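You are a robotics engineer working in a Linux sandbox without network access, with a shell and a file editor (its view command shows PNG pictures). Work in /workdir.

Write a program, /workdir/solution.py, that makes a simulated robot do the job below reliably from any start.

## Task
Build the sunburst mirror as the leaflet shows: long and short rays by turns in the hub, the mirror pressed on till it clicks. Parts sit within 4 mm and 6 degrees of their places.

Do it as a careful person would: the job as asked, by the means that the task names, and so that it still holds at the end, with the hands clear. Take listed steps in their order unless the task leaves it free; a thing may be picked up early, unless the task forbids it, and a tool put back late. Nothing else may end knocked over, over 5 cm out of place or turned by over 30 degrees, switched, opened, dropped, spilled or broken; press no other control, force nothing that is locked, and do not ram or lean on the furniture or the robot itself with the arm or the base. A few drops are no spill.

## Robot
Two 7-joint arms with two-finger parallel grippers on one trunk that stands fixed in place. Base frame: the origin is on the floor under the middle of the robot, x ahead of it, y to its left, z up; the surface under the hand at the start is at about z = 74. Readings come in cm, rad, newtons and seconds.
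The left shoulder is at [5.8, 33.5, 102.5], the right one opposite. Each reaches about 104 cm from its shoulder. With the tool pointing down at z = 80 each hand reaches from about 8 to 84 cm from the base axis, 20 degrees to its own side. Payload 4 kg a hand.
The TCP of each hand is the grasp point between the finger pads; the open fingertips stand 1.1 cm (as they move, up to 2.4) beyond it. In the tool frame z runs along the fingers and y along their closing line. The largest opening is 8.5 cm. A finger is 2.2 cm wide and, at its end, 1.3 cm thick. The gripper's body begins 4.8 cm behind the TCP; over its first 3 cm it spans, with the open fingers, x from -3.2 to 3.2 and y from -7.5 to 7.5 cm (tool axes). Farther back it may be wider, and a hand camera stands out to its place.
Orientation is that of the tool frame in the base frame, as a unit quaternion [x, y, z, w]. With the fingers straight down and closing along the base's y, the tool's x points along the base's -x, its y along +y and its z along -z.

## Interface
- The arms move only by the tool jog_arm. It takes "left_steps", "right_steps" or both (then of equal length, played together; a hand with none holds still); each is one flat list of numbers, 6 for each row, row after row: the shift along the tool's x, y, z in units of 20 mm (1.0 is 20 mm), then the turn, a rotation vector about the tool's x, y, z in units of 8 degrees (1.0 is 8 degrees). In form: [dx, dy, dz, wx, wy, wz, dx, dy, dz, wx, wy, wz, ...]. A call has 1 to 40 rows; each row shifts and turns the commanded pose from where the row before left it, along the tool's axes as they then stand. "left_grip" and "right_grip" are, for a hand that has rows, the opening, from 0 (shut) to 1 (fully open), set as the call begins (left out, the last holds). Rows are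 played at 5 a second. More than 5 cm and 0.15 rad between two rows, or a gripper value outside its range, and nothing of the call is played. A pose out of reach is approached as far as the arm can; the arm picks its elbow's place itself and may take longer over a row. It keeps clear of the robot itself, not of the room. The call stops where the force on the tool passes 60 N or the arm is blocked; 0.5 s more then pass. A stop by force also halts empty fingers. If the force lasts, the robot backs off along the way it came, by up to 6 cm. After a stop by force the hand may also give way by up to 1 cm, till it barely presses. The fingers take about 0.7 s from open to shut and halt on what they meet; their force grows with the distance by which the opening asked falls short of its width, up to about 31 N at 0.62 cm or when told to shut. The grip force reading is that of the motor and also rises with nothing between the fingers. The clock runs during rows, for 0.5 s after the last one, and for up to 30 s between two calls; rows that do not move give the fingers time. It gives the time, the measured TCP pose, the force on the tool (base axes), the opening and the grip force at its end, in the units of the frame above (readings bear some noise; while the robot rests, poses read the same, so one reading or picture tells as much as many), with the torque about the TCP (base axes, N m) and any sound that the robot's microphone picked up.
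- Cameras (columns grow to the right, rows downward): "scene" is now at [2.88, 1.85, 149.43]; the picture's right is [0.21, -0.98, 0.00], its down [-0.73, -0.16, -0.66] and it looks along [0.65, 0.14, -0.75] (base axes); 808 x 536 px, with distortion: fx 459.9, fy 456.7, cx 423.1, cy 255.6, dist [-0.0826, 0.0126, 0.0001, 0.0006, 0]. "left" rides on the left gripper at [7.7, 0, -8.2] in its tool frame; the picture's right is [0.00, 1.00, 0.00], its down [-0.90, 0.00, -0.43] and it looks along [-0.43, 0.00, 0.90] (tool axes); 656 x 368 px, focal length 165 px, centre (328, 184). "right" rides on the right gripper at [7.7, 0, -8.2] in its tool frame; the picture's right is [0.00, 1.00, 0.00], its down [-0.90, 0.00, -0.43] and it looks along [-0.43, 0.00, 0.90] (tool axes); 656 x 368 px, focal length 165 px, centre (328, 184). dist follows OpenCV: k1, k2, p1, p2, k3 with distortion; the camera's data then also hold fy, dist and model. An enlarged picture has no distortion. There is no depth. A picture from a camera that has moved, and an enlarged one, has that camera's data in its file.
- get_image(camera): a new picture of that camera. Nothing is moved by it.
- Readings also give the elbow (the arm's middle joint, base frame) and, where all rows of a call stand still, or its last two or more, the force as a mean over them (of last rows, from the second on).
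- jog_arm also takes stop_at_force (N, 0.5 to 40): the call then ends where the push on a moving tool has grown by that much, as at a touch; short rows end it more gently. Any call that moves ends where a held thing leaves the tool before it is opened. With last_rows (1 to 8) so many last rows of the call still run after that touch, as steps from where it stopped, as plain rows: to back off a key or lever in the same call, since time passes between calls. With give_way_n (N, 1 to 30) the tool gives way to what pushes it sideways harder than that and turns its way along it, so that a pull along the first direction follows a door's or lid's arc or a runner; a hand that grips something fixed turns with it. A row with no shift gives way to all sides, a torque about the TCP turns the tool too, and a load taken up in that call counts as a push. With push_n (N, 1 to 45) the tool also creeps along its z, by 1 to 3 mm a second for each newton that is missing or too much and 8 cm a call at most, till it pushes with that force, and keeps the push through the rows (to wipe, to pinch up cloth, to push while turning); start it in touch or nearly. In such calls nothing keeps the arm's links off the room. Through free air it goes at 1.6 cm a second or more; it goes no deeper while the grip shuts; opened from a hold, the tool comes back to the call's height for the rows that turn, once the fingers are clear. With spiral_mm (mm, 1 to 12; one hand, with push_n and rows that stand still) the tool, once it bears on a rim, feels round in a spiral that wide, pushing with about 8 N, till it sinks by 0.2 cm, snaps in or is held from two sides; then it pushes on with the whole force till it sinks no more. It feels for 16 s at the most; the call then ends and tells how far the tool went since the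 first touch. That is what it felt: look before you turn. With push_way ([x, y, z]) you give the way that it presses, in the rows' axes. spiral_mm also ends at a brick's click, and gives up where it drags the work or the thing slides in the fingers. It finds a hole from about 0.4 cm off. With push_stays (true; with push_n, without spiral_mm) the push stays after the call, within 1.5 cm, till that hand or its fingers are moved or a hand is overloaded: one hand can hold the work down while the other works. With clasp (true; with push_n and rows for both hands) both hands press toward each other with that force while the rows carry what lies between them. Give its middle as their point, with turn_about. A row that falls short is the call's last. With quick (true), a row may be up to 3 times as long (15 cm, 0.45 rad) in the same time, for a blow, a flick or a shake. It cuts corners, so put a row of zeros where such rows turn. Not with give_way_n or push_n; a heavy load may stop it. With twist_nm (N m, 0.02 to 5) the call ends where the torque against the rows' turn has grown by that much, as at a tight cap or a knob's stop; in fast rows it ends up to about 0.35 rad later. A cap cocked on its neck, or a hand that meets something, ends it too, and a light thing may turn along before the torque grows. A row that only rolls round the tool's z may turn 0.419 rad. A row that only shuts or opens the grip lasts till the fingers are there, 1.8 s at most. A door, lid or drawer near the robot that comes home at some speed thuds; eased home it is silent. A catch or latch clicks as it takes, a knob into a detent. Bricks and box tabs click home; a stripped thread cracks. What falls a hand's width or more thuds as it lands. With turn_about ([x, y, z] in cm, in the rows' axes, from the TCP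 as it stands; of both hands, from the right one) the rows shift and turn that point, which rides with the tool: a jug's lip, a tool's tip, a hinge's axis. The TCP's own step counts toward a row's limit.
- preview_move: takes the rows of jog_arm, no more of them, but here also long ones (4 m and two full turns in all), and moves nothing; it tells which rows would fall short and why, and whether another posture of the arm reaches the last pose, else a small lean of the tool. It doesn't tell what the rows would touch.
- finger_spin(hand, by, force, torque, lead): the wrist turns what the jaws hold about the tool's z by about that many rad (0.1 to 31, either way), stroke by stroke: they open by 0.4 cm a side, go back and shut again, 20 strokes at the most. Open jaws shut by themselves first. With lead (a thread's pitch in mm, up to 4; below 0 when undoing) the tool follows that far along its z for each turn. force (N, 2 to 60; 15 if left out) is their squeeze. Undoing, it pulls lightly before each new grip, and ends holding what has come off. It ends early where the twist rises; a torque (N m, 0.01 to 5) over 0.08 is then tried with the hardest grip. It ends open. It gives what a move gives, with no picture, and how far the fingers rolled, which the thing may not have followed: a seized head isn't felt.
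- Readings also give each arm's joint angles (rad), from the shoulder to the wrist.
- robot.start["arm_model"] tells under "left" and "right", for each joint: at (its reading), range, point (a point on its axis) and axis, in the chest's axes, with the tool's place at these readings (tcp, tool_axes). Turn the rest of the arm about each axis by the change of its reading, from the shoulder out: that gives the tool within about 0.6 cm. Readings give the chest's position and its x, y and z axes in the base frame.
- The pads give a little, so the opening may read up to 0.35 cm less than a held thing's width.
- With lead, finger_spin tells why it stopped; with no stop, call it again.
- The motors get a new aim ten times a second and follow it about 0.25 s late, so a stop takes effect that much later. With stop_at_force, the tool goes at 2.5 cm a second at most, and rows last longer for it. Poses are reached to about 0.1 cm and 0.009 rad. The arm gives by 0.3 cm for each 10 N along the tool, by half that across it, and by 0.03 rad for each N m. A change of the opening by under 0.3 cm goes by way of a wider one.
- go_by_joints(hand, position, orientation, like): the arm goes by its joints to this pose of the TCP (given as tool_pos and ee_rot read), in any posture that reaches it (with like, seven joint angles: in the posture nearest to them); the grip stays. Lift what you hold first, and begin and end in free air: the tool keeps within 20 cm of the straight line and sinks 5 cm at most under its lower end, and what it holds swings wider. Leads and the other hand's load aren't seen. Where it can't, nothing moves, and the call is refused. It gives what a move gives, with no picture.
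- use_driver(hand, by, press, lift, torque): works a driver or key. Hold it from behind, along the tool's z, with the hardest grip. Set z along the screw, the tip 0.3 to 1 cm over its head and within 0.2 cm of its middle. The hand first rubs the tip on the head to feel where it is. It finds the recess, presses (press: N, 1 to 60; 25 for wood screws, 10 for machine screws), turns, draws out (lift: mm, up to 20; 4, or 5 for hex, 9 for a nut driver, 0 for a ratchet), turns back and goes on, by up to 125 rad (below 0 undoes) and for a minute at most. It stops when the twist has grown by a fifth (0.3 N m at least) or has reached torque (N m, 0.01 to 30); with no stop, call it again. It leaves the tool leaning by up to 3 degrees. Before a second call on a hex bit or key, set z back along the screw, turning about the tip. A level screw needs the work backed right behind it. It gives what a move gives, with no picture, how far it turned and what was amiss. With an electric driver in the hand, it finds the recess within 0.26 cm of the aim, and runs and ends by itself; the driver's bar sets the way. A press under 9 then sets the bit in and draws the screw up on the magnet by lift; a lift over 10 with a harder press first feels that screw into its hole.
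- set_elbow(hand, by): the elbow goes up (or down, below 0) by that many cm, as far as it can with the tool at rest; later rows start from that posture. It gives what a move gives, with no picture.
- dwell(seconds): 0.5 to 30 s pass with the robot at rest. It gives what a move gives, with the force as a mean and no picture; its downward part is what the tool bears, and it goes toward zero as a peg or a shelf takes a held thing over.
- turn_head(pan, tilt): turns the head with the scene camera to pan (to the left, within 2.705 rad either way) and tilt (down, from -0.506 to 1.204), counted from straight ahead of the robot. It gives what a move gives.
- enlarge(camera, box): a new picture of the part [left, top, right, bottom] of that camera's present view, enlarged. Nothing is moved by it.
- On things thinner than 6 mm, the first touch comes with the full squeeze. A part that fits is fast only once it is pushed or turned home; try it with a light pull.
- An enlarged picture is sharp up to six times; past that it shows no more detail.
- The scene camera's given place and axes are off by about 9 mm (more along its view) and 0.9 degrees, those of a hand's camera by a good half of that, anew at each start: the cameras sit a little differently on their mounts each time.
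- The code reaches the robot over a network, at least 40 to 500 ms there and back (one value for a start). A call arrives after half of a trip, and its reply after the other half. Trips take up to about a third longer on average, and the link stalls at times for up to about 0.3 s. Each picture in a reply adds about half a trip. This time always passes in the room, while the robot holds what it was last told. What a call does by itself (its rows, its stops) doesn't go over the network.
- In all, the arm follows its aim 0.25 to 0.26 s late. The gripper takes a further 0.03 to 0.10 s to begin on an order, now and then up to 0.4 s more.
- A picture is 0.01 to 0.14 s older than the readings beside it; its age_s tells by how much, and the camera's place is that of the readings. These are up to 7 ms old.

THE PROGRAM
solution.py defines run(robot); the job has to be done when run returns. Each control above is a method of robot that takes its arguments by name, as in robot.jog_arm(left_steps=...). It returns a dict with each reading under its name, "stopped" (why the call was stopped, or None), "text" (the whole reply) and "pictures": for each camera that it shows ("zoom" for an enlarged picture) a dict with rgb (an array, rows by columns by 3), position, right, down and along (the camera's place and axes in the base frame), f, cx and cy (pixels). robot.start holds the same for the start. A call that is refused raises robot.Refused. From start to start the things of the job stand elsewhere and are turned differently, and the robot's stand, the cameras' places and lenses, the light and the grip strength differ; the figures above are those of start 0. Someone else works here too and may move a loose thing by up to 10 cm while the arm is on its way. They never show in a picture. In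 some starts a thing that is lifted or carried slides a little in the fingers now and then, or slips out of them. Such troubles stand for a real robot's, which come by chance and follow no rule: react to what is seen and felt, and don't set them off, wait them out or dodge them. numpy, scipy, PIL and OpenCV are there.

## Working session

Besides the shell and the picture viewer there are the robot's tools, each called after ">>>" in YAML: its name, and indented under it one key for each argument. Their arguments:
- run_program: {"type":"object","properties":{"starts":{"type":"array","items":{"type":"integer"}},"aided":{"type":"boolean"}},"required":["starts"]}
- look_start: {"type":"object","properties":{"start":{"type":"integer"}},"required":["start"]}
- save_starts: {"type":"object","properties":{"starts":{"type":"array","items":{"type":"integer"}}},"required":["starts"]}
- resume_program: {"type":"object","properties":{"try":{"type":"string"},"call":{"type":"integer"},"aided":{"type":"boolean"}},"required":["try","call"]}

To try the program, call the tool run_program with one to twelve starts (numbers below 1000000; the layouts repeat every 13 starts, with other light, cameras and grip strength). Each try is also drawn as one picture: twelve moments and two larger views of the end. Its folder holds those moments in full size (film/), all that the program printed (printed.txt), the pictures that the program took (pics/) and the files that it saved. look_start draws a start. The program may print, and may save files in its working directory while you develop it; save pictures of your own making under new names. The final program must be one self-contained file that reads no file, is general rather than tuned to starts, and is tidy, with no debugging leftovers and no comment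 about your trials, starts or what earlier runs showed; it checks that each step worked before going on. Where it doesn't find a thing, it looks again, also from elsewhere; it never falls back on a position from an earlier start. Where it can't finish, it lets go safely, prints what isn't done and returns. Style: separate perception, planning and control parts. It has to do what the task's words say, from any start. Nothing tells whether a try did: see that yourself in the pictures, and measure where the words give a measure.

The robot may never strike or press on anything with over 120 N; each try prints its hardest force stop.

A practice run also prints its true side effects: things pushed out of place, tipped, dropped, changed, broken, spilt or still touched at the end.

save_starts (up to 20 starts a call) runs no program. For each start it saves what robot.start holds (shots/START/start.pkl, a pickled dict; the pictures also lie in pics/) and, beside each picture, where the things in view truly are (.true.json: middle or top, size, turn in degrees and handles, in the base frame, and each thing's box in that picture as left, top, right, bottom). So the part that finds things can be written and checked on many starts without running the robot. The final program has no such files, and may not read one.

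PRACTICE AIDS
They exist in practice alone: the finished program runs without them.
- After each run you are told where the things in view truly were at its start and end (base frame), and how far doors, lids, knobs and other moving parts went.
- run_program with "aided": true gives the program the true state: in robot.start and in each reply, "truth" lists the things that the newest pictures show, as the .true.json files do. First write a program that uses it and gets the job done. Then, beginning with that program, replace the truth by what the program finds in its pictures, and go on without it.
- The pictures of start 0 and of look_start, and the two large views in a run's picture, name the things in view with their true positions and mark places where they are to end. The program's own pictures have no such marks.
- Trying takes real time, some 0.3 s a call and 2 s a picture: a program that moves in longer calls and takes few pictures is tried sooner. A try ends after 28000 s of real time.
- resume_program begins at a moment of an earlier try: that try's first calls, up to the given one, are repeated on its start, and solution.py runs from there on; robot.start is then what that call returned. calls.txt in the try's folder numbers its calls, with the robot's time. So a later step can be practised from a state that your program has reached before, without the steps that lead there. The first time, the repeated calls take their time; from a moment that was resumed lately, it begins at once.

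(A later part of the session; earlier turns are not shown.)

```bash
cd /workdir && cat src/c_planning.py
```

```text
# ======================================================================================
# Planning
# ======================================================================================

SIDES = {"left": 1, "right": -1}
SHOULDERS = {side: np.array([5.8, 33.5 * sign, 102.5]) for side, sign in SIDES.items()}
UPPER_ARM, FOREARM, HAND_LENGTH = 42.1, 31.4, 30.95
MAX_STRETCH = 72.4      # from the shoulder to the wrist
MAX_BEND = 1.97         # of the wrist
FULL_OPENING = 8.5
FINGERS_DOWN = np.diag([1.0, -1.0, -1.0, 1.0])
NOWHERE = np.empty((0, 4))
NO_WAY = 100.0          # cost of a slot that cannot be filled


def ramp(value, start, end):
    return np.maximum((value - start) / (end - start), 0)


def tool_pose(position, yaw, pitch=0.0, roll=0.0):
    """Fingers down and the camera towards `yaw`; a positive pitch points the fingers that way."""
    return (make_pose(position, (0, 0, yaw)) @ make_pose(turn=(roll, 0, 0)) @ FINGERS_DOWN
            @ make_pose(turn=(0, pitch, 0)))


def bearing(side, point):
    x, y = point[:2] - SHOULDERS[side][:2]
    return np.arctan2(y, x)


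def wrist_of(poses):
    return poses[..., :3, 3] - HAND_LENGTH * poses[..., :3, 2]


def posture(side, poses):
    """Stretch of the arm, bend of the wrist and spin of the hand, with the elbow up."""
    line = wrist_of(poses) - SHOULDERS[side]
    stretch = norm(line)
    span = np.minimum(stretch, UPPER_ARM + FOREARM - 0.01)[..., None]
    ahead = line / stretch[..., None]
    rise = UP - ahead * ahead[..., 2:]
    cosine = (span ** 2 + FOREARM ** 2 - UPPER_ARM ** 2) / (2 * span * FOREARM)
    forearm = ahead * cosine - rise / norm(rise)[..., None] * np.sqrt(1 - cosine ** 2)
    x, y, z = np.moveaxis(np.einsum("...ji,...j->...i", poses[..., :3, :3], forearm), -1, 0)
    return stretch, np.arccos(np.clip(z, -1, 1)), np.arctan2(y, x)


def elbow_up_joints(side, pose):
    """Joint angles of the usual posture for an upright tool."""
    stretch, bend, spin = posture(side, pose)
    elbow = np.arccos((stretch ** 2 - UPPER_ARM ** 2 - FOREARM ** 2) / (2 * UPPER_ARM * FOREARM))
    sign = -SIDES[side]
    return np.array([sign * bearing(side, wrist_of(pose)), np.pi - bend - elbow, 0, elbow, 0, bend,
                     sign * spin])


def strain(side, poses):
    """Cost of the arm's posture at each tool pose; infinite where it is out of reach."""
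    stretch, bend, spin = posture(side, poses)
    cost = 2 * ramp(stretch, 67, MAX_STRETCH) ** 2 + 1.5 * ramp(np.abs(spin), 2.7, np.pi)
    return np.where((stretch < MAX_STRETCH) & (bend < MAX_BEND), cost, np.inf)


def reachable(side, pose):
    """Whether the arm gets there, using up the margin that plans leave."""
    stretch, bend, _ = posture(side, pose)
    return stretch < MAX_STRETCH + 0.45 and bend < MAX_BEND + 0.04


def within_reach(side, pose):
    """The pose, leaned about the TCP as far as the arm needs it."""
    pose = pose.copy()
    for _ in range(50):
        if reachable(side, pose):
            break
        outward = bearing(side, wrist_of(pose))
        lean = make_pose(turn=DEG * np.array([np.sin(outward), -np.cos(outward), 0]))
        pose[:3, :3] = lean[:3, :3] @ pose[:3, :3]
    return pose


def park_pose(side):
    """Out of the scene camera's view of the table and out of the other arm's way."""
    position = np.array([33, 55 * SIDES[side], 92])
    return tool_pose(position, bearing(side, position))


def overview_pose(side, point):
    """High over a point, so that the hand's camera sees all round it past the fingers."""
    return within_reach(side, tool_pose(point, bearing(side, point), 12 * DEG) @ make_pose((-10, 0, -19)))


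def calibration_poses(side, point):
    return [within_reach(side, tool_pose(point, bearing(side, point) + spin * DEG, pitch * DEG)
                         @ make_pose((-4, 0, -8)))
            for spin, pitch in ((-100, 15), (0, -10), (100, 15))]


def fingertip(opening):
    """How far the fingertips stand beyond the TCP."""
    return np.sqrt(32.5 - (opening / 2 - 0.6) ** 2) - 3.28


def hand_points(opening, width):
    """Points on the hand, in the tool frame, as it shuts from `opening` to `width`."""
    fingers = [(x, sign * (gap / 2 + y), fingertip(gap) - back)
               for gap in (opening, width) for sign in (1, -1) for x in (-1.1, 0, 1.1)
               for y, back in ((0, 0), (1.3, 0), (0, 1.2), (1.5, 1.2), (1.9, 2.6))]
    knuckles = [(x, sign * (opening / 2 + 3.5), -2) for x in (-1.7, 1.7) for sign in (1, -1)]
    body = [(x, y, -4.8) for x in (-3.2, 3.2) for y in (-7, -3.5, 0, 3.5, 7)]
    camera = [(9.5, y, -8) for y in (-4.5, 0, 4.5)]
    return np.array(fingers + knuckles + body + camera)


def hand_pieces(opening):
    """The hand as convex pieces in the tool frame: what blocks a camera's view."""
    gap, tip = opening / 2, fingertip(opening)
    slices = ([(1.15, gap - 0.03, gap + 1.4, tip + 0.1), (1.15, gap - 0.03, gap + 2.2, tip - 3.8)],
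              [(1.6, gap + 0.1, gap + 3.3, tip - 3.6), (2.0, 0.6, 5.5, -5.0)],
              [(2.0, 0, 4.5, -4.4), (3.7, 0, 4.5, -6.5)])
    return [np.array([(side * x, sign * y, z) for x, inner, outer, z in piece
                      for side in (1, -1) for y in (inner, outer)])
            for piece in slices for sign in (1, -1)]


def above(pose, points, floor):
    """The pose, raised till the points that ride with it are all above `floor`."""
    return shifted(pose, UP * max(floor - transform(pose, points)[:, 2].min(), 0))


def path(side, spin, start, goal, floor, points):
    """Waypoints from start to goal that keep these points of the hand and its load above `floor`.

    The hand turns the way that its last joint allows, and only well in front of the leaflet.
    """
    def lean_and_yaw(pose):
        axis = np.cross(-UP, pose[:3, 2])
        lean = axis / np.sinc(np.arccos(np.clip(-pose[2, 2], -1, 1)) / np.pi)
        return lean, yaw_of(make_pose(turn=-lean) @ pose)

    (first_lean, first_yaw), (last_lean, last_yaw) = lean_and_yaw(start), lean_and_yaw(goal)
    spin += wrap(posture(side, start)[2] - spin)
    last_spin = spin + wrap(posture(side, goal)[2] - spin)
    if abs(last_spin) > np.pi + 0.03 and abs(last_spin - spin) > 0.2:
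        last_spin = wrap(last_spin)
    turn = last_spin - spin + bearing(side, wrist_of(goal)) - bearing(side, wrist_of(start))
    turn += wrap(last_yaw - first_yaw - turn)
    first, last = start[:3, 3].copy(), goal[:3, 3].copy()
    if abs(turn) > 0.5:
        first[0], last[0] = min(first[0], 75), min(last[0], 75)
    count = int(max(norm(last - first) / 4, (abs(turn) + norm(last_lean - first_lean)) / 0.13)) + 1
    between = [make_pose(first + share * (last - first), first_lean + share * (last_lean - first_lean))
               @ tool_pose((0, 0, 0), first_yaw + share * turn) for share in np.linspace(0, 1, count + 1)]
    return [within_reach(side, above(within_reach(side, pose), points, floor))
            for pose in [start] + between + [goal]] + [goal]


@dataclass(frozen=True, eq=False)
class Grasp:
    """A way to take a part; both poses are those of the tool in the part's frame."""
    approach: np.ndarray    # as the fingers close
    hold: np.ndarray        # once the pads have squared the part
    width: float
    opening: float
    cost: float
    seats: bool             # whether the part can be put in its place from this hold
    plain: bool             # whether it is one for a part that lies free and flat


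def make_grasp(point, yaw, pitch, roll, gap, width, opening, cost, seats, plain):
    """The fingers pass through `point` and end `gap` above the part's underside."""
    height = gap + 1.1 * abs(np.sin(pitch)) + (width / 2 + 1.3) * abs(np.sin(roll))
    square = tool_pose(point, yaw, pitch)
    tips = np.asarray(point) + square[:3, 2] * (height - point[2]) / square[2, 2]
    back = make_pose((0, 0, -fingertip(width)))
    cost += 1.5 * (pitch / (30 * DEG)) ** 2 + 2.5 * abs(roll) / (10 * DEG)
    return Grasp(tool_pose(tips, yaw, pitch, roll) @ back, tool_pose(tips, yaw, pitch) @ back,
                 width, opening, cost, seats, plain)


PITCHES = np.array([-30, -22, -12, 0, 12, 22, 32, 40]) * DEG


def ray_grasps(places):
    """Grasps across a ray; it is seated with the camera over its tail."""
    grasps = []
    for (x, width, cost), yaw, pitch, roll, gap in itertools.product(
            places, (np.pi, 0), PITCHES, np.array([0, -7, 7, -14, 14]) * DEG, (0.25, 0.6, 0.95)):
        if gap + 1.1 * abs(np.sin(pitch)) + 2.7 * abs(np.sin(roll)) < 1.3:
            grasps.append(make_grasp((x, 0, 1.45), yaw, pitch, roll, gap, width, 2.9,
                                     cost + 4 * (gap - 0.25), yaw == np.pi and width > 1,
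                                     roll == 0 and gap == 0.25))
    return grasps


def round_grasps(z, gaps, width, opening, most_pitch):
    return [make_grasp((0, 0, z), yaw, pitch, 0, gap, width, opening, 3 * (gap - gaps[0]), True,
                       gap == gaps[0])
            for yaw in np.arange(0, 360, 20) * DEG for pitch in PITCHES for gap in gaps
            if abs(pitch) < most_pitch]


GRASPS = {LONG: ray_grasps([(6.2, 1.4, 0), (4.7, 1.4, 0.5), (7.4, 1.4, 0.8), (1.95, 0.8, 3)]),
          SHORT: ray_grasps([(4.55, 1.4, 0), (1.95, 0.8, 3)]),
          MIRROR: round_grasps(0.9, (0.35, 0.9), 5.8, 7.6, 35 * DEG),
          HUB: round_grasps(2.0, (1.65,), 0.9, 2.6, 25 * DEG)}


def footprints(parts):
    return np.vstack([NOWHERE] + [part.footprint() for part in parts])


def spacing(discs, others):
    """Least horizontal gap between each footprint in `discs` and the footprint `others`."""
    gaps = norm(discs[..., None, :2] - others[:, :2]) - discs[..., None, 3] - others[:, 3]
    return gaps.min((-1, -2), initial=99)


@dataclass
class Transfer:
    """Take a part with one hand and put it down at a goal."""
    side: str
    part: Part
    grasp: Grasp
    goal: np.ndarray
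    cost: float
    seat: bool = False


class Bench:
    """What is known of the board and the parts, and what follows from it."""

    def __init__(self, board):
        self.board = board
        self.parts = []
        self.misses = {}        # how often each grasp has gone wrong

    @property
    def area(self):
        """The stretch of table that the parts are looked for on."""
        return self.board[:2, 3] - [21.5, 46], self.board[:2, 3] + [33, 46]

    def nearest(self, shape, point, within):
        parts = [part for part in self.of_kind(shape) if norm(part.middle - point) < within]
        return min(parts, key=lambda part: norm(part.middle - point), default=None)

    def of_kind(self, shape):
        return [part for part in self.parts if part.shape is shape]

    @property
    def missing(self):
        return {shape: count - len(self.of_kind(shape)) for shape, count in KIT.items()
                if len(self.of_kind(shape)) < count}

    @property
    def hub(self):
        return next(iter(self.of_kind(HUB)), None)

    def on_board(self, points):
        """How far inside the board's edge the points lie."""
        return (BOARD_HALF - np.abs(transform(inverse(self.board), points)[..., :2])).min(-1)

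    def ground(self, points):
        return np.where(self.on_board(points) > -0.25, BOARD_Z, TABLE_Z)

    def skyline(self, but=None):
        return footprints(part for part in self.parts if part is not but)[:, 2].max(initial=BOARD_Z + TALLEST)

    def slot_of(self, part):
        return round((yaw_of(part.pose) - yaw_of(self.hub.pose)) / SLOT_ANGLE) % 8

    def place_for(self, part):
        """The place on the hub that is nearest to a part as it is turned."""
        if part.shape is MIRROR:
            return level_pose(*self.hub.pose[:2, 3], self.hub.pose[2, 3] + HUB_TOP, yaw_of(part.pose))
        return seat_pose(self.hub.pose, self.slot_of(part))

    def misfit(self, part):
        """Distance and angle between a part and its place."""
        place = self.place_for(part)
        return (norm(part.middle - transform(place, part.shape.middle)),
                norm(turn_of(inverse(place) @ part.pose)))

    def is_seated(self, part):
        if self.hub is None or part.shape is HUB:
            return False
        distance, angle = self.misfit(part)
        return distance < 0.3 and angle < 4.5 * DEG

    def seated(self):
        return [part for part in self.parts if self.is_seated(part)]

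    def loose(self):
        return [part for part in self.parts if part.shape is not HUB and not self.is_seated(part)]

    def moving_with(self, part):
        return [part] + (self.seated() if part.shape is HUB else [])

    def move(self, part, pose):
        """Notes a part's new pose; what is seated in the hub goes along with it."""
        change = pose @ inverse(part.pose)
        for moved in self.moving_with(part):
            moved.pose = change @ moved.pose

    def crowding(self, poses, opening, width, ignore):
        """Cost of the hand's nearness to other things at each pose; infinite where it touches."""
        points = np.einsum("nij,mj->nmi", poses[:, :3, :3], hand_points(opening, width)) + poses[:, None, :3, 3]
        discs = footprints(part for part in self.parts if part not in ignore)
        discs = discs[norm(discs[:, None, :2] - poses[:, :2, 3]).min(1) < discs[:, 3] + 12]
        gaps = np.maximum(norm(points[..., None, :2] - discs[:, :2]) - discs[:, 3], points[..., 2:] - discs[:, 2])
        gap = gaps.min((1, 2), initial=9)
        height = (points[..., 2] - self.ground(points)).min(1)
        # The leaflet leans back from somewhere behind the board.
        behind = transform(inverse(self.board), points)[..., 0] - BOARD_HALF[0] - 0.45 * (points[..., 2] - TABLE_Z)
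        cost = 3 * ramp(gap, 0.6, 0.1) ** 2 + ramp(behind.max(1), 0, 1)
        return np.where((gap > 0.1) & (height > 0.05), cost, np.inf)

    def hand_costs(self, side, poses, grasps, ignore):
        """Cost of having the hand at each pose, opened for the matching grasp."""
        costs = strain(side, poses)
        sizes = np.array([(grasp.opening, grasp.width) for grasp in grasps])
        for size in np.unique(sizes, axis=0):
            chosen = np.isfinite(costs) & (sizes == size).all(1)
            if chosen.any():
                costs[chosen] += self.crowding(poses[chosen], *size, ignore)
        return costs

    def ways_to_take(self, side, part, grasps):
        """The grasps that the hand can use on a part, each with its cost."""
        costs = self.hand_costs(side, part.pose @ np.array([grasp.approach for grasp in grasps]), grasps,
                                self.moving_with(part))
        return [(grasp, cost + grasp.cost + 2 * self.misses.get((side, grasp), 0))
                for grasp, cost in zip(grasps, costs) if np.isfinite(cost)]

    def blockers(self, shape, goal, but=None):
        """The loose parts that lie where a part of this shape is to go."""
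        lane = Part(shape, goal).footprint()
        return [part for part in self.loose() if part is not but and spacing(lane, part.footprint()) < 0.4]


def seat_pose(hub_pose, slot):
    return hub_pose @ level_pose(0, 0, 0, slot * SLOT_ANGLE) @ make_pose((SEAT_RADIUS, 0, 0))


def cheapest(transfers):
    return min((transfer for transfer in transfers if transfer and np.isfinite(transfer.cost)),
               key=lambda transfer: transfer.cost, default=None)


def seating_grasps(shape, plain=False):
    return [grasp for grasp in GRASPS[shape] if grasp.seats and (grasp.plain or not plain)]


def slot_kinds(bench, hub_poses):
    """For each hub pose: the cost of filling its open slots, and whether the odd ones are for long rays."""
    seated = {bench.slot_of(part): part.shape for part in bench.seated() if part.shape in RAYS}
    costs = np.zeros((2, len(hub_poses)))
    for slot, shape in itertools.product(range(8), RAYS):
        odd = (slot + (shape is SHORT)) % 2
        if slot in seated:
            costs[odd] += 0 if seated[slot] is shape else 1000
            continue
        seats = seat_pose(hub_poses, slot)
        reach = np.min([strain(side, seats @ grasp.hold) + grasp.cost
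                        for side in SIDES for grasp in seating_grasps(shape, plain=True)], 0)
        # A ray stays in its slot only while its weight rests on the board.
        bearing_point = seats[:, :3, 3] + seats[:, :3, 0] * 1.42 * shape.radius
        costs[odd] += np.where(bench.on_board(bearing_point) > 0, np.minimum(reach, NO_WAY), NO_WAY)
    return costs.min(0), costs.argmin(0)


def open_places(bench, shape):
    """The poses that a part of this kind can still be seated at."""
    hub = bench.hub.pose
    if shape is MIRROR:
        return [level_pose(*hub[:2, 3], hub[2, 3] + HUB_TOP, yaw) for yaw in np.arange(0, 360, 20) * DEG]
    first = (slot_kinds(bench, hub[None])[1][0] + (shape is SHORT)) % 2
    taken = [bench.slot_of(part) for part in bench.seated() if part.shape in RAYS]
    return [seat_pose(hub, slot) for slot in range(first, 8, 2) if slot not in taken]


def next_kind(bench):
    """The kind of part that the leaflet has next, or None when all are seated."""
    seated = [part.shape for part in bench.seated()]
    return next((shape for shape in (LONG, SHORT, MIRROR) if seated.count(shape) < KIT[shape]), None)


def seating_costs(bench, side, part, grasps, goals):
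    """Cost of seating a part at each goal (rows) from each grasp (columns)."""
    holds = np.array([grasp.hold for grasp in grasps])
    return np.array([bench.hand_costs(side, goal @ holds, grasps, [part]) for goal in goals])


def plan_seating(bench, side, part, goals):
    """The best way to take a part straight to one of the goals."""
    goals = [goal for goal in goals if not bench.blockers(part.shape, goal, but=part)]
    ways = bench.ways_to_take(side, part, seating_grasps(part.shape))
    if not goals or not ways:
        return None
    grasps, costs = zip(*ways)
    costs = seating_costs(bench, side, part, grasps, goals) + costs
    row, column = np.unravel_index(costs.argmin(), costs.shape)
    return Transfer(side, part, grasps[column], goals[row], costs.min(), seat=True)


def free_spots(bench, part, keep_out=NOWHERE):
    """Poses on the board where a part leaves the fingers room all round, with their costs."""
    x, y, yaw = np.mgrid[-13:13.1:2, -32:32.1:2, 0:360:30].reshape(3, -1)
    spots = np.tile(np.eye(4), (len(x), 1, 1))
    spots[:, :3, :3] = Rotation.from_rotvec(np.outer(yaw * DEG, UP)).as_matrix()
    spots[:, :2, 3] = np.c_[x, y]
    spots = bench.board @ spots @ make_pose(-part.shape.middle * [1, 1, 0])
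    along, radius, _ = part.shape.discs.T
    centres = spots[:, None, :3, 3] + spots[:, None, :3, 0] * along[:, None]
    discs = np.dstack([centres, np.broadcast_to(radius, centres.shape[:2])])
    gap = spacing(discs, footprints(other for other in bench.parts if other is not part))
    free = (gap > 2.7) & (spacing(discs, keep_out) > 0) & ((bench.on_board(centres) - radius).min(1) > 0.3)
    costs = 3 + ramp(gap, 4, 2.7) + 0.04 * norm(centres.mean(1) - part.middle) + ramp(x, 0, 10)
    return spots[free], costs[free]


def plan_set_aside(bench, side, part, keep_out=NOWHERE, worst_onward=np.inf):
    """The best way to lay a part on a free spot from which either hand can seat it."""
    spots, costs = free_spots(bench, part, keep_out)
    ways = sorted(bench.ways_to_take(side, part, GRASPS[part.shape]), key=lambda way: way[1])[:60]
    if not len(spots) or not ways:
        return None
    onward = np.full(len(spots), worst_onward)
    grasps, goals = seating_grasps(part.shape, plain=True), open_places(bench, part.shape)
    goals = [goal for goal in goals if not bench.blockers(part.shape, goal, but=part)]
    for seater in SIDES if goals else ():
        for grasp, cost in zip(grasps, seating_costs(bench, seater, part, grasps, goals).min(0)):
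            if np.isfinite(cost):
                onward = np.minimum(onward, strain(seater, spots @ grasp.approach) + grasp.cost + cost)
    costs = np.array([strain(side, spots @ grasp.hold) + cost for grasp, cost in ways]) + costs + onward
    row, column = np.unravel_index(costs.argmin(), costs.shape)
    return Transfer(side, part, ways[row][0], spots[column], costs.min())


def plan_put_down(bench, side, part, hold):
    """A free spot for a part that the hand already holds, or None."""
    spots, costs = free_spots(bench, part)
    costs = costs + strain(side, spots @ hold)
    return spots[costs.argmin()] if np.isfinite(costs).any() else None


def star_zone(hub_pose):
    return np.array([[*hub_pose[:3, 3], SEAT_RADIUS + 2 * LONG.radius + 0.7]])


def better_hub_pose(bench):
    """Where to slide the hub so that all slots can be filled, and the parts that are in the way."""
    hub = bench.hub
    poses = np.array([level_pose(*hub.pose[:2, 3] + [x, y], BOARD_Z, yaw_of(hub.pose) + turn * DEG)
                      for x, y, turn in itertools.product(np.arange(-14, 15, 2), np.arange(-8, 9, 2), (0, -15, 15))])
    costs = (slot_kinds(bench, poses)[0] + 0.7 * norm(poses[:, :2, 3] - hub.pose[:2, 3])
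             + 4 * ramp(bench.on_board(poses[:, :3, 3]), 11.5, 9.5))
    choices = []
    for index in np.argsort(costs)[:30]:
        step = inverse(hub.pose) @ poses[index]
        moves = [hub.pose @ make_pose(share * step[:3, 3], share * turn_of(step)) @ inverse(hub.pose)
                 for share in np.linspace(0.2, 1, 5)]
        swept = footprints(Part(part.shape, move @ part.pose) for move in moves for part in bench.moving_with(hub))
        in_way = [part for part in bench.loose() if spacing(part.footprint(), swept) < 0.3]
        choices.append((costs[index] + 8 * len(in_way), poses[index], in_way))
    return min(choices, key=lambda choice: choice[0])[1:]


def plan_hub_slide(bench, side, goal):
    return cheapest(Transfer(side, bench.hub, grasp, goal, cost + strain(side, goal @ grasp.hold))
                    for grasp, cost in bench.ways_to_take(side, bench.hub, GRASPS[HUB]))


def calibration_target(bench, side):
    """The hub if the hand can get round it, else the nearest ray that lies well on the board."""
    def effort(part):
        return norm((part.middle - SHOULDERS[side])[:2]) - 20 * (part.shape is HUB) + 4 * bench.misses.get((side, part.shape), 0)

    flat = [part for part in bench.parts if part.shape is not MIRROR and tilt_of(part.pose) < 3 * DEG
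            and bench.on_board(part.footprint()[:, :3]).min() > 0.5 + 3 * (part.shape is HUB)]
    return min(flat, key=effort, default=None)


def next_transfer(bench, sides=tuple(SIDES), only=None):
    """The next thing to move, or None; `sides` and `only` narrow the hands and the part."""
    def best(plan, parts, *details):
        return cheapest(plan(bench, side, part, *details) for side in sides for part in parts
                        if only in (None, part))

    shape, zone = next_kind(bench), star_zone(bench.hub.pose)
    if shape is None:
        return None
    if shape in RAYS and slot_kinds(bench, bench.hub.pose[None])[0][0] >= NO_WAY:
        goal, in_way = better_hub_pose(bench)
        if in_way:
            return best(plan_set_aside, in_way, np.vstack([zone, star_zone(goal)]), 15.0)
        return cheapest(plan_hub_slide(bench, side, goal) for side in sides if only in (None, bench.hub))
    parts = [part for part in bench.loose() if part.shape is shape]
    goals = open_places(bench, shape)
    in_way = [part for part in bench.loose()
              if any(part in bench.blockers(shape, goal) for goal in goals)
              or any(other is not part and spacing(part.footprint(), other.footprint()) < 2.5 for other in parts)]
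    transfer = best(plan_seating, parts, goals)
    if transfer is None or transfer.cost > 9:
        transfer = cheapest([transfer, best(plan_set_aside, parts)])
    return transfer or best(plan_set_aside, in_way, zone, 15.0) or best(plan_set_aside, in_way + parts, NOWHERE, 15.0)
```

```bash
cd /workdir && cat src/d_control.py
```

```text
# ======================================================================================
# Control
# ======================================================================================

ROW_SHIFT, ROW_TURN, MAX_ROWS = 2.0, 8 * DEG, 40
STILL = [0.0] * 6
CAMERA_IN_TOOL = make_pose((7.7, 0, -8.15), (0, -25.5 * DEG, 0)) @ level_pose(0, 0, 0, np.pi / 2)
SCATTER = 0.045         # of the tool about its commanded pose


class Setback(Exception):
    """A step did not go as planned; the bench has to be looked at again."""


class Camera:
    """Takes enlarged pictures and keeps the correction of its mount."""

    def __init__(self, robot, name):
        self.robot, self.name = robot, name
        self.mount = np.eye(4)
        picture = robot.start["pictures"][name]
        self.first_pose = camera_pose(picture)
        self.focal, self.centre = picture["f"], np.array([picture["cx"], picture["cy"]])
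        self.size = np.array(picture["rgb"].shape[1::-1])

    def view_of(self, points, given):
        """A view of these points from the camera at its given pose."""
        local = transform(inverse(given @ self.mount), points)
        pixels = self.centre + self.focal * local[:, :2] / np.maximum(local[:, 2:], 1)
        low = np.clip(pixels.min(0), 0, self.size - 40)
        high = np.clip(pixels.max(0), low + 40, self.size)
        reply = self.robot.enlarge(camera=self.name, box=[int(edge) for edge in (*low, *high)])
        return View(reply["pictures"]["zoom"], self.mount)


class Head:
    """The head with the scene camera."""

    def __init__(self, robot):
        self.robot = robot
        self.camera = Camera(robot, "scene")
        self.pose = self.camera.first_pose

    def face(self, point):
        x, y, z = point - self.pose[:3, 3]
        self.robot.turn_head(pan=float(np.arctan2(y, x)), tilt=float(min(np.arctan2(-z, np.hypot(x, y)), 1.2)))
        self.pose = camera_pose(self.robot.get_image(camera="scene")["pictures"]["scene"])

    def look(self, area):
        (x0, y0), (x1, y1) = area
        return self.camera.view_of([(x, y, BOARD_Z) for x in (x0, x1) for y in (y0, y1)], self.pose)


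class Arm:
    """One arm with its hand and camera."""

    def __init__(self, robot, side):
        self.robot, self.side = robot, side
        self.camera = Camera(robot, side)
        self.reply = robot.start
        self.aim = self.measured        # estimate of the commanded pose
        self.doubt = 1.0                # variance of that estimate
        self.load = None                # the part in the hand
        self.grasp = None               # the way it was taken
        self.hold = None                # the tool's pose in that part's frame
        self.clicked = False

    def reading(self, name):
        return self.reply[f"{self.side}_{name}"]

    @property
    def measured(self):
        return make_pose(self.reading("tool_pos"), Rotation.from_quat(self.reading("ee_rot")).as_rotvec())

    @property
    def opening(self):
        return self.reading("gripper_width")

    @property
    def points(self):
        """Points of the hand and its load, in the tool frame."""
        points = hand_points(self.opening, self.opening)
        if self.load:
            points = np.vstack([points, transform(inverse(self.hold), np.vstack(self.load.shape.solids))])
        return points

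    def jog(self, rows, opening=None, **options):
        options[f"{self.side}_steps"] = [float(number) for row in rows for number in row]
        if opening is not None:
            options[f"{self.side}_grip"] = float(np.clip(opening / FULL_OPENING, 0, 1))
        self.reply = self.robot.jog_arm(**options)
        self.clicked |= any(line.startswith("heard") and ("snap" in line or "click" in line)
                            for line in self.reply["text"].splitlines())

    def follow(self, waypoints, stride=4.0, **options):
        """Moves through the waypoints in straight lines; returns whether the last was reached."""
        rows = []
        for waypoint in waypoints:
            step = inverse(self.aim) @ waypoint
            shift, turn = step[:3, 3], turn_of(step)
            count = int(np.ceil(max(norm(shift) / stride, norm(turn) / 0.14) - 1e-4))
            for done in range(count):
                turned = Rotation.from_rotvec(-turn * done / count)
                rows.append([*turned.apply(shift) / count / ROW_SHIFT, *turn / count / ROW_TURN])
            self.aim = waypoint.copy()
        self.doubt += 0.01 ** 2 + (0.003 * norm(self.aim[:3, 3] - self.measured[:3, 3])) ** 2
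        rows += [STILL, STILL]
        for first in range(0, len(rows), MAX_ROWS):
            self.jog(rows[first:first + MAX_ROWS], **options)
            if self.reply["stopped"]:
                break
        arrived = self.settle()
        if self.load and self.opening < self.grasp.width - 0.45:
            name, self.load = self.load.shape.name, None
            raise Setback(f"the {name} slipped out of the {self.side} hand")
        return arrived and not self.reply["stopped"]

    def settle(self):
        """Takes over the measured pose as far as it departs from the aim; true if it hardly does."""
        drift = self.measured[:3, 3] - self.aim[:3, 3]
        twist = norm(turn_of(inverse(self.aim) @ self.measured))
        if twist > 0.025 or norm(drift[:2]) > 0.3:
            self.aim, self.doubt = self.measured, 1.0
        elif self.reply["stopped"] or abs(drift[2]) > 0.25:
            self.aim = shifted(self.aim, UP * drift)
        return norm(drift) < 0.45 and twist < 0.035

    def move(self, goal, **options):
        if not self.follow([goal], **options):
            raise Setback(f"the {self.side} arm was held up")

    def travel(self, goal, floor):
        """Goes to a pose over everything that is lower than `floor`."""
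        for _ in range(3):
            spin = -SIDES[self.side] * self.reading("joint angles")[6]
            if self.follow(path(self.side, spin, self.aim, goal, floor, self.points)):
                return
            if norm(self.reading("force")) > 10:
                break
        raise Setback(f"the {self.side} arm did not get through")

    def lower(self, goal, force=4.0, stride=0.2):
        """Feels its way down to a pose; returns how far above it the hand stopped."""
        self.follow([goal], stride, stop_at_force=force)
        return self.aim[2, 3] - goal[2, 3]

    def rise(self, height):
        self.follow([within_reach(self.side, shifted(self.aim, UP * height))], stride=0.7)

    def grip(self, opening):
        self.jog([STILL], opening)
        self.jog([STILL] * 2)

    def let_go(self):
        self.load = None
        self.grip(self.grasp.opening)
        self.rise(3)

    def park(self, floor):
        """Goes out of the way, and there into its usual posture."""
        goal = park_pose(self.side)
        joints = elbow_up_joints(self.side, goal)
        if self.aim[2, 3] < 100 and norm(self.aim[:3, 3] - goal[:3, 3]) > 3:
            self.travel(goal, floor)
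        if np.abs(self.reading("joint angles") - joints).max() > 0.6:
            self.reply = self.robot.go_by_joints(
                hand=self.side, position=goal[:3, 3].tolist(), like=joints.tolist(),
                orientation=Rotation.from_matrix(goal[:3, :3]).as_quat().tolist())
            self.aim, self.doubt = self.measured, 1.0
        if norm(self.aim[:3, 3] - goal[:3, 3]) > 3:
            self.travel(goal, floor)

    def look(self, points):
        """A view of these points from the hand's camera, which also tells where the tool is."""
        view = self.camera.view_of(points, self.aim @ CAMERA_IN_TOOL)
        view.tool = view.given @ inverse(CAMERA_IN_TOOL)
        view.hidden = [transform(view.tool, piece) for piece in hand_pieces(self.opening)]
        error = inverse(self.aim) @ view.tool
        gain = self.doubt / (self.doubt + SCATTER ** 2)
        self.aim = self.aim @ make_pose(gain * error[:3, 3], max(gain, 0.5) * turn_of(error))
        self.doubt *= 1 - gain
        return view
```

```bash
cd /workdir && cat src/e_job.py; cat dev/hooks.py
```

```text
# ======================================================================================
# The job
# ======================================================================================

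TABLE_MIDDLE = np.array([70.0, 8.0, TABLE_Z])
MAX_STEPS = 45
HOVER = 1.45            # over its place, where a part just clears the hub
NUDGES = [(0, 0), (0, 0), (0.08, 0), (-0.08, 0), (0, 0.08), (0, -0.08), (0.16, 0), (-0.16, 0)]


def around(point, radius):
    return at_height(circle(radius, 12, point[:2]), point[2])


def tiles(area, columns, rows=1, overlap=7.0):
    """Overlapping pieces of an area, each large enough to hold any part that is near it."""
    low, high = np.asarray(area)
    size = (high - low) / [rows, columns]
    return [(np.maximum(low + size * cell - overlap, low), np.minimum(low + size * (cell + 1) + overlap, high))
            for cell in np.array(list(np.ndindex(rows, columns)))]


class Job:
    """Looks, moves one part, checks it and looks again, till the mirror is on."""

    def __init__(self, robot):
        self.robot = robot
        self.head = Head(robot)
        self.arms = {side: Arm(robot, side) for side in SIDES}
        self.bench = Bench(level_pose(*TABLE_MIDDLE[:2], BOARD_Z, 0))
        self.uncalibrated = list(SIDES)
        self.landmarks = []     # parts as the hands saw them, till the scene camera is set by them
        self.aligned = False
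        self.clicked = False

    def build(self):
        for _ in range(MAX_STEPS):
            try:
                self.park()
                if not self.step():
                    return
            except (Setback, self.robot.Refused) as setback:
                print(f"Setback: {setback}.")
                self.recover()

    def step(self):
        """Does the next thing that is to be done; returns whether there was one."""
        bench = self.bench
        if not self.aligned:
            self.get_bearings()
        self.survey()
        if bench.hub is None:
            return False
        transfer = next_transfer(bench)
        if transfer:
            self.perform(transfer)
            return True
        if next_kind(bench) is None and not self.clicked:
            self.press_mirror()
            return True
        return False

    # ----- Looking -----

    def review(self, views, held=None, slack=0.0, area=None):
        review(self.bench.parts, views, area or self.bench.area, self.bench.ground, held, slack)

    def find_board(self):
        for aside in (0, 30, -30):
            middle = TABLE_MIDDLE + [0, aside, 0]
            self.head.face(middle)
            area = (middle[:2] - [28, 60], middle[:2] + [28, 60])
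            board = find_board(self.head.look(area), area)
            if board is not None:
                self.bench.board = board
                return
        raise Setback("the board is not in sight")

    def get_bearings(self):
        """Finds the board and sets all three cameras right."""
        bench = self.bench
        self.find_board()
        for side in list(self.uncalibrated):
            bench.parts.clear()
            self.review([self.head.look(tile) for tile in tiles(bench.area, 2)])
            self.calibrate(self.arms[side])
            self.uncalibrated.remove(side)
            self.park()
        bench.parts.clear()
        views = [self.head.look(tile) for tile in tiles(bench.area, 2)]
        self.review(views)
        mount = calibrate_scene(views[0], bench.parts, self.landmarks)
        if mount is None:
            self.uncalibrated, self.landmarks = list(SIDES), []
            raise Setback("the cameras do not agree")
        self.head.camera.mount = mount
        self.find_board()
        bench.parts.clear()
        self.aligned = True

    def calibrate(self, arm):
        """Finds how a hand's camera sits, from views all round one part."""
        bench = self.bench
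        target = calibration_target(bench, arm.side)
        if target is None:
            raise Setback("no part is in sight")
        shape, middle = target.shape, target.middle
        bench.misses[arm.side, shape] = bench.misses.get((arm.side, shape), 0) + 1

        def sight(pose, radius, within):
            arm.travel(pose, bench.skyline() + 3)
            view = arm.look(around(middle, radius))
            parts = find_parts(view, (middle[:2] - 20, middle[:2] + 20), [shape])
            part = min(parts, key=lambda part: norm(part.middle - middle), default=None)
            if part is None or norm(part.middle - middle) > within:
                raise Setback(f"the {shape.name} is not where it was seen")
            return view, part

        arm.grip(FULL_OPENING)
        overview, target = sight(overview_pose(arm.side, middle), 19, 15)
        middle = overview.along_sight(target.middle, middle[2])
        views, sightings = zip(*[sight(pose, shape.radius + 3, 4) for pose in calibration_poses(arm.side, middle)])
        target = calibrate_hand(views, sightings)
        if target.score < 0.7:
            raise Setback(f"the views of the {shape.name} do not agree")
        overview.mount = arm.camera.mount = views[0].mount
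        self.landmarks = [part for part in self.landmarks if norm(part.middle - target.middle) > 2] + [target]
        review(self.landmarks, [overview], (middle[:2] - 25, middle[:2] + 25), bench.ground, target, 0.5)

    def survey(self):
        """Checks all parts with the scene camera, and searches for those that are missing."""
        bench = self.bench
        self.review([self.head.look(tile) for tile in tiles(bench.area, 2)], slack=0.5)
        if bench.missing:
            self.search()
        for shape, count in KIT.items():
            for surplus in sorted(bench.of_kind(shape), key=lambda part: -part.score)[count:]:
                bench.parts.remove(surplus)

    def search(self):
        """Looks closer and farther out with the scene camera, then with the hands from above."""
        bench = self.bench
        low, high = bench.area
        wide = (low - [0, 18], high + [8, 18])
        for tile in tiles(wide, 4, 2):
            if bench.missing:
                self.review([self.head.look(tile)], slack=0.5, area=wide)
        for side, sign in SIDES.items():
            arm = self.arms[side]
            for x, y in ((-9, 8), (-9, 28), (7, 28), (7, 8)):
                if bench.missing:
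                    point = transform(bench.board, (x, sign * y, 0))
                    arm.travel(overview_pose(side, point), bench.skyline() + 3)
                    arm.grip(FULL_OPENING)
                    self.review([arm.look(around(point, 16))])
            arm.park(bench.skyline() + 3)

    def inspect(self, arm):
        """Measures the hub and all that is on it from above."""
        bench = self.bench
        middle = bench.hub.middle
        arm.travel(overview_pose(arm.side, middle), bench.skyline() + 2)
        arm.grip(FULL_OPENING)
        self.review([arm.look(around(middle, 15))])

    def watch_load(self, arm, points):
        """A view of these points and of the load, whose place in the hand is checked in it."""
        part = arm.load
        part.pose = arm.aim @ inverse(arm.hold)
        view = arm.look(np.vstack([points] + part.pieces()))
        part.pose = view.tool @ inverse(arm.hold)
        seen = follow_held(part, view)
        if seen.score < 0.45:
            raise Setback(f"the {part.shape.name} has shifted in the fingers")
        part.pose, arm.hold = seen.pose, inverse(seen.pose) @ view.tool
        return view

    # ----- Handling -----

    def perform(self, transfer):
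        bench, arm = self.bench, self.arms[transfer.side]
        transfer = self.approach(arm, transfer)
        if transfer is None:
            return
        try:
            self.take(arm, transfer)
            if transfer.part.shape is HUB:
                self.slide_hub(arm, transfer.goal)
            elif transfer.seat:
                self.seat(arm, transfer.goal)
            else:
                self.lay_down(arm, transfer.goal)
        except Setback:
            bench.misses[arm.side, transfer.grasp] = bench.misses.get((arm.side, transfer.grasp), 0) + 1
            raise

    def over(self, arm, pose):
        """The tool pose, raised till the hand and its load clear all parts."""
        return within_reach(arm.side, above(pose, arm.points, self.bench.skyline(arm.load) + 0.7))

    def go_over(self, arm, pose):
        arm.travel(self.over(arm, pose), self.bench.skyline(arm.load) + 0.7)

    def approach(self, arm, transfer):
        """Measures a part from two places; returns the transfer as planned anew, if it still stands."""
        bench, part = self.bench, transfer.part
        aside = min((make_pose((-3, y, -8)) for y in (-3, 3)),
                    key=lambda shift: (part.pose @ transfer.grasp.approach @ shift)[0, 3])
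        vantage = within_reach(arm.side, part.pose @ transfer.grasp.approach @ aside)
        arm.travel(self.over(arm, vantage), bench.skyline() + 2)
        arm.grip(FULL_OPENING)
        first = arm.look(around(part.middle, part.shape.radius + 6))
        self.review([first])
        part = bench.nearest(part.shape, part.middle, 3)
        if part is None or bench.hub is None:
            raise Setback(f"the {transfer.part.shape.name} is not where it was seen")
        transfer = next_transfer(bench, [arm.side], part)
        if transfer is None:
            return None
        self.go_over(arm, shifted(part.pose @ transfer.grasp.approach, UP * 4.5))
        second = arm.look(around(part.middle, part.shape.radius + 1.5))
        seen = locate(part, [second, first], bench.ground, in_front_of(part, bench.parts), 0.4)
        if seen.score < GOOD_SCORE:
            bench.parts.remove(part)
            raise Setback(f"the {part.shape.name} has moved")
        part.pose = seen.pose
        return next_transfer(bench, [arm.side], part)

    def take(self, arm, transfer):
        part, grasp = transfer.part, transfer.grasp
        goal = part.pose @ grasp.approach
        arm.grasp = grasp
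        arm.grip(grasp.opening)
        self.go_over(arm, goal)
        if arm.lower(goal) > 0.35:
            raise Setback(f"the fingers met something beside the {part.shape.name}")
        arm.grip(0)
        if abs(arm.opening - grasp.width) > 0.35:
            raise Setback(f"the fingers did not close on the {part.shape.name}")
        view = arm.look(np.vstack(part.pieces() + [around(part.middle, 2.5)]))
        squared = Part(part.shape, goal @ inverse(grasp.hold))
        undisturbed = np.allclose(squared.pose, part.pose) and tilt_of(part.pose) < 0.5 * DEG
        seen = fit(squared, [view], FLAT if undisturbed else SQUARED, 0.3, in_front_of(part, self.bench.parts))
        part.pose, part.score = seen.pose, max(seen.score, 0.8)
        arm.load, arm.hold = part, inverse(seen.pose) @ view.tool

    def carry(self, arm, goal, points):
        """Brings the load over a goal and brings the bench up to date with what lies there."""
        self.go_over(arm, goal @ arm.hold)
        self.review([self.watch_load(arm, points)], held=arm.load)

    def seat(self, arm, goal):
        """Lowers the load into its place on the hub; a mirror is pressed till it clicks."""
        bench, part = self.bench, arm.load
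        self.carry(arm, goal, np.vstack([around(bench.hub.middle, 7), around(transform(goal, part.shape.middle), 7)]))
        if bench.hub is None:
            raise Setback("the hub is not where it was seen")
        if part.shape in RAYS:
            goal = min(open_places(bench, part.shape), key=lambda place: abs(wrap(yaw_of(place) - yaw_of(goal))))
        else:
            goal = bench.place_for(Part(part.shape, goal))
        if bench.blockers(part.shape, goal, but=part) or not reachable(arm.side, goal @ arm.hold):
            raise Setback(f"the place for the {part.shape.name} is no longer free or within reach")
        self.go_over(arm, goal @ arm.hold)
        for nudge in NUDGES:
            arm.move(goal @ make_pose((0, 0, HOVER)) @ arm.hold, stride=0.7)
            goal = self.measure_place(arm)
            arm.move(goal @ make_pose((*nudge, HOVER)) @ arm.hold)
            if arm.lower(goal @ make_pose((*nudge, -0.1)) @ arm.hold, 3.0, 0.1) < 0.5:
                break
            arm.rise(0.4)
        else:
            raise Setback(f"the {part.shape.name} does not go in")
        if part.shape is MIRROR:
            self.press(arm)
        part.pose = goal
        arm.let_go()
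        self.inspect(arm)

    def measure_place(self, arm):
        """Measures the hub and the load in one picture; returns the place for the load."""
        bench, hub = self.bench, self.bench.hub
        view = self.watch_load(arm, around(hub.middle, 5.3))
        seen = fit(hub, [view], FLAT, 0.3, in_front_of(hub, bench.parts))
        if seen.score < GOOD_SCORE:
            raise Setback("the hub has moved")
        bench.move(hub, seen.pose)
        return bench.place_for(arm.load)

    def press(self, arm):
        """Presses down, a little harder each time, till the mirror clicks."""
        for force in (10, 18, 28):
            if not arm.clicked:
                arm.lower(shifted(arm.aim, -1.3 * UP), force, 0.1)
        self.clicked = arm.clicked

    def press_mirror(self):
        """Presses a mirror that lies in its place without having clicked, with shut fingers."""
        bench = self.bench
        top = bench.of_kind(MIRROR)[0].middle + 0.8 * UP
        arm = self.arms[min(SIDES, key=lambda side: norm(top - SHOULDERS[side]))]
        goal = within_reach(arm.side, tool_pose(top, bearing(arm.side, top))) @ make_pose((0, 0, -fingertip(0)))
        arm.grip(0)
        self.go_over(arm, goal)
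        arm.lower(shifted(goal, -0.5 * UP))
        self.press(arm)
        arm.rise(3)
        self.inspect(arm)

    def lay_down(self, arm, goal):
        """Lays the load on the board, after a look at whether the spot is free."""
        bench, part = self.bench, arm.load
        for _ in range(4):
            if goal is None:
                break
            self.carry(arm, goal, around(transform(goal, part.shape.middle), part.shape.radius + 4))
            others = footprints(other for other in bench.parts if other is not part)
            if spacing(Part(part.shape, goal).footprint(), others) > 2 and reachable(arm.side, goal @ arm.hold):
                self.go_over(arm, goal @ arm.hold)
                if arm.lower(shifted(goal @ arm.hold, -0.15 * UP)) < 0.8:
                    part.pose = goal
                    return arm.let_go()
            goal = plan_put_down(bench, arm.side, part, arm.hold)
        raise Setback(f"there is no free spot for the {part.shape.name}")

    def slide_hub(self, arm, goal):
        """Slides the hub by its peg, with the rays that are in it."""
        bench, hub = self.bench, arm.load
        arm.move(shifted(goal @ arm.hold, 0.03 * UP), stride=0.5, stop_at_force=15)
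        bench.move(hub, goal)
        arm.let_go()
        self.inspect(arm)

    def park(self):
        for arm in self.arms.values():
            arm.park(self.bench.skyline() + 2)

    def recover(self):
        """Empties the hands gently and takes them off the work."""
        bench = self.bench
        for arm in self.arms.values():
            if norm(arm.aim[:3, 3] - park_pose(arm.side)[:3, 3]) < 3:
                continue
            part = arm.load
            if part and part.shape is not HUB and not arm.clicked:
                with suppress(Setback, self.robot.Refused):
                    self.lay_down(arm, plan_put_down(bench, arm.side, part, arm.hold))
            with suppress(Setback, self.robot.Refused):
                if arm.load:
                    arm.lower(shifted(arm.aim, (TABLE_Z - arm.aim[2, 3]) * UP))
                    arm.let_go()
                elif arm.grasp and arm.aim[2, 3] < bench.skyline() + 3:
                    arm.let_go()

    def report(self):
        bench = self.bench
        seated = bench.seated()
        undone = [f"{KIT[shape] - sum(part.shape is shape for part in seated)} x {shape.name} not in place"
                  for shape in (LONG, SHORT, MIRROR) if sum(part.shape is shape for part in seated) < KIT[shape]]
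        undone += [f"{count} x {shape.name} not found" for shape, count in bench.missing.items()]
        if not self.clicked:
            undone.append("the mirror has not clicked")
        if undone:
            print("Not done: " + "; ".join(undone) + ".")
        else:
            distance, angle = np.max([bench.misfit(part) for part in seated], 0)
            print(f"Done: the mirror has clicked and all parts sit within {10 * distance:.1f} mm "
                  f"and {angle / DEG:.1f} degrees of their places.")


def run(robot):
    job = Job(robot)
    job.build()
    with suppress(Setback, robot.Refused):
        job.park()
    job.report()


# ---------------- development logger ----------------
import pickle as _pk, time as _tm, functools as _ft, traceback as _tb
np.set_printoptions(precision=2,suppress=True,linewidth=200)
_LOG=open('log.txt','w'); _T=[0.0]; _VIEWS=[]; _JOB=[None]
def _log(*a): print(f'{_T[0]:6.1f}',*a,file=_LOG,flush=True)
def _d(p): return f"{p.shape.name[:5]} {p.middle} {Rotation.from_matrix(p.pose[:3,:3]).as_euler('ZYX',degrees=True).round(0)} {p.score:.2f}"
def _hook(owner,name,after=None,before=None):
    f=owner[name] if isinstance(owner,dict) else getattr(owner,name)
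    @_ft.wraps(f)
    def g(*a,**k):
        if before: before(*a,**k)
        r=f(*a,**k)
        if after: after(r,*a,**k)
        return r
    owner.__setitem__(name,g) if isinstance(owner,dict) else setattr(owner,name,g)
def _jog(r,s,rows,opening=None,**o):
    _T[0]=s.reply['time_s']
    ex=[l[:110] for l in s.reply['text'].split('\n') if not l.startswith(('left','right','chest','head','time')) and 'changed by as much' not in l]
    if ex: _log('   !',s.side,ex,s.reading('force'))
_hook(Arm,'jog',_jog)
def _settle(s):
    d=s.measured[:3,3]-s.aim[:3,3]; t=norm(turn_of(inverse(s.aim)@s.measured))
    if (norm(d)>0.3 or t>0.025) and not s.reply['stopped']: _log('   drift',s.side,d,round(t,3),'at',s.aim[:3,3],np.array(posture(s.side,s.aim)),s.reading('joint angles'))
_hook(Arm,'settle',before=_settle)
_hook(Arm,'lower',lambda r,s,goal,*a,**k:_log(f'  lower {r:.2f}',a,'stop' if s.reply['stopped'] else ''))
_vi=View.__init__
def _vinit(s,pic,mount):
    _vi(s,pic,mount); s.n=len(_VIEWS); _VIEWS.append(s); s.pic={k:v for k,v in pic.items()}
View.__init__=_vinit
def _trim(*a,**k):
    for v in _VIEWS[:-8]: v.colour=None if v.n>30 else v.colour
_hook(Job,'step',before=_trim)
def _tr(t): return None if t is None else f"{t.side} {_d(t.part)} -> {'seat' if t.seat else 'aside'} {transform(t.goal,t.part.shape.middle)} {yaw_of(t.goal)/DEG:.0f} cost {t.cost:.1f} grasp {t.grasp.approach[:3,3]} x{t.grasp.approach[:3,0]} roll {t.grasp.approach[2,1]:.2f}"
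_hook(Job,'perform',before=lambda s,t:_log('PLAN v%d'%len(_VIEWS),_tr(t)))
_hook(Job,'approach',lambda r,s,a,t:_log(' then',_tr(r) if r is None or r.grasp is not t.grasp or r.seat!=t.seat else 'same '+_d(r.part)))
_hook(Job,'take',lambda r,s,a,t:_log('  took v%d'%(len(_VIEWS)-1),a.opening,_d(t.part),'off',(inverse(t.grasp.hold)@a.hold)[:3,3]))
def _fh(r,e,v):
    E=inverse(e.pose)@r.pose; big=norm(r.middle-e.middle)>0.1 or norm(turn_of(E))>2*DEG
    _log(f"  held v{v.n} {r.score:.2f}",('SLID ' if big else '')+f'{E[:3,3]} {turn_of(E)/DEG}')
_hook(globals(),'follow_held',_fh)
_hook(Job,'measure_place',lambda r,s,a:_log('  hover',(inverse(r)@a.load.pose)[:3,3],'hub',s.bench.hub.middle[:2],f'{yaw_of(s.bench.hub.pose)/DEG:.1f}'))
_hook(Job,'inspect',lambda r,s,a:_log(' inspect v%d'%(len(_VIEWS)-1),s.bench.hub and [f"{p.shape.name[0]} {s.bench.misfit(p)[0]:.2f} {s.bench.misfit(p)[1]/DEG:.0f} {p.score:.2f}" for p in s.bench.parts if p.shape is not HUB and s.bench.misfit(p)[0]<2]))
_hook(globals(),'calibrate_hand',lambda r,vs,ss:_log('CAL',_d(r),vs[0].mount[:3,3],turn_of(vs[0].mount)/DEG))
_hook(globals(),'calibrate_scene',lambda r,v,s,p:_log('SCENE',len(s),len(p),r is not None and (r[:3,3],turn_of(r)/DEG)))
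_rv=review
def review(parts,views,*a,**k):
    old={p:p.middle for p in parts}; _rv(parts,views,*a,**k)
    ch=[('-'+_d(p)) for p in old if p not in parts]+[('+'+_d(p)) for p in parts if p not in old]+[f'~{_d(p)} by {p.middle-old[p]}' for p in parts if p in old and norm(p.middle-old[p])>0.45]
    if ch and (old or _JOB[0].aligned): _log('  review',[v.n for v in views],'; '.join(ch))
_hook(Job,'search',before=lambda s:_log('SEARCH',{k.name:n for k,n in s.bench.missing.items()}))
_hook(Job,'recover',before=lambda s:_log('SETBACK',_tb.format_exc().strip().split('\n')[-1][-100:]))
_hook(Job,'__init__',lambda r,s,robot:_JOB.__setitem__(0,s))
_run=run
def run(robot):
    if 'scene' not in robot.start.get('pictures',{}) or 'left' not in robot.start['pictures']:
        robot.start['pictures']={c:robot.get_image(camera=c)['pictures'][c] for c in ('left','right','scene')}
    t0=_tm.process_time()
    try: _run(robot)
    finally:
        _log('END cpu',round(_tm.process_time()-t0),'views',len(_VIEWS))
        _pk.dump([dict(pic={**v.pic,'rgb':cv2.imencode('.png',v.pic['rgb'])[1]},mount=v.mount,tool=v.tool,hidden=v.hidden) for v in _VIEWS],open('views.pkl','wb'))
```

>>> run_program:
  starts: [0]

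```text
start 0: the program ran to its end; ended at 1157 s after 473 calls; force stops 0; side effects: none; picture: runs/012_start0/film.png
truly, at the start (base frame, cm): sunburst hub middle [66.3, 11.9, 75.9], turned -18.0 degrees; long ray middle [53.5, 27.1, 75.6], turned 117.0 degrees; short ray middle [56.1, 2.7, 75.8], turned -82.0 degrees; long ray middle [64.9, 32.9, 75.8], turned 105.0 degrees; short ray middle [65.8, -0.8, 75.8], turned 29.0 degrees; long ray middle [72.9, 27.7, 75.8], turned -112.0 degrees; short ray middle [73.5, -10.5, 75.8], turned -105.0 degrees; long ray middle [82.4, 43.3, 75.8], turned -77.0 degrees; short ray middle [82.2, -3.0, 75.8], turned 139.0 degrees; round mirror middle [62.9, -14.5, 75.6], turned -165.0 degrees; sunburst mirror project board middle [69.5, 14.5, 74.4], turned -90.0 degrees
truly, at the end (base frame, cm): sunburst hub middle [66.3, 11.9, 75.9], turned -18.0 degrees; long ray middle [62.8, 18.7, 75.8], turned 118.0 degrees; short ray middle [56.1, 2.7, 75.8], turned -82.0 degrees; long ray middle [63.7, 39.8, 75.8], turned 104.0 degrees; short ray middle [65.8, -0.8, 75.8], turned 29.0 degrees; long ray middle [73.1, 15.3, 75.8], turned 27.0 degrees; short ray middle [73.5, -10.5, 75.8], turned -105.0 degrees; long ray middle [82.4, 43.3, 75.8], turned -77.0 degrees; short ray middle [82.2, -3.0, 75.8], turned 139.0 degrees; round mirror middle [62.9, -14.5, 75.6], turned -165.0 degrees
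Setback: the long ray has moved.
Setback: the hub has moved.
Setback: the place for the long ray is no longer free or within reach.
Setback: the hub has moved.
Not done: 2 x long ray not in place; 4 x short ray not in place; 1 x mirror not in place; the mirror has not clicked.
```

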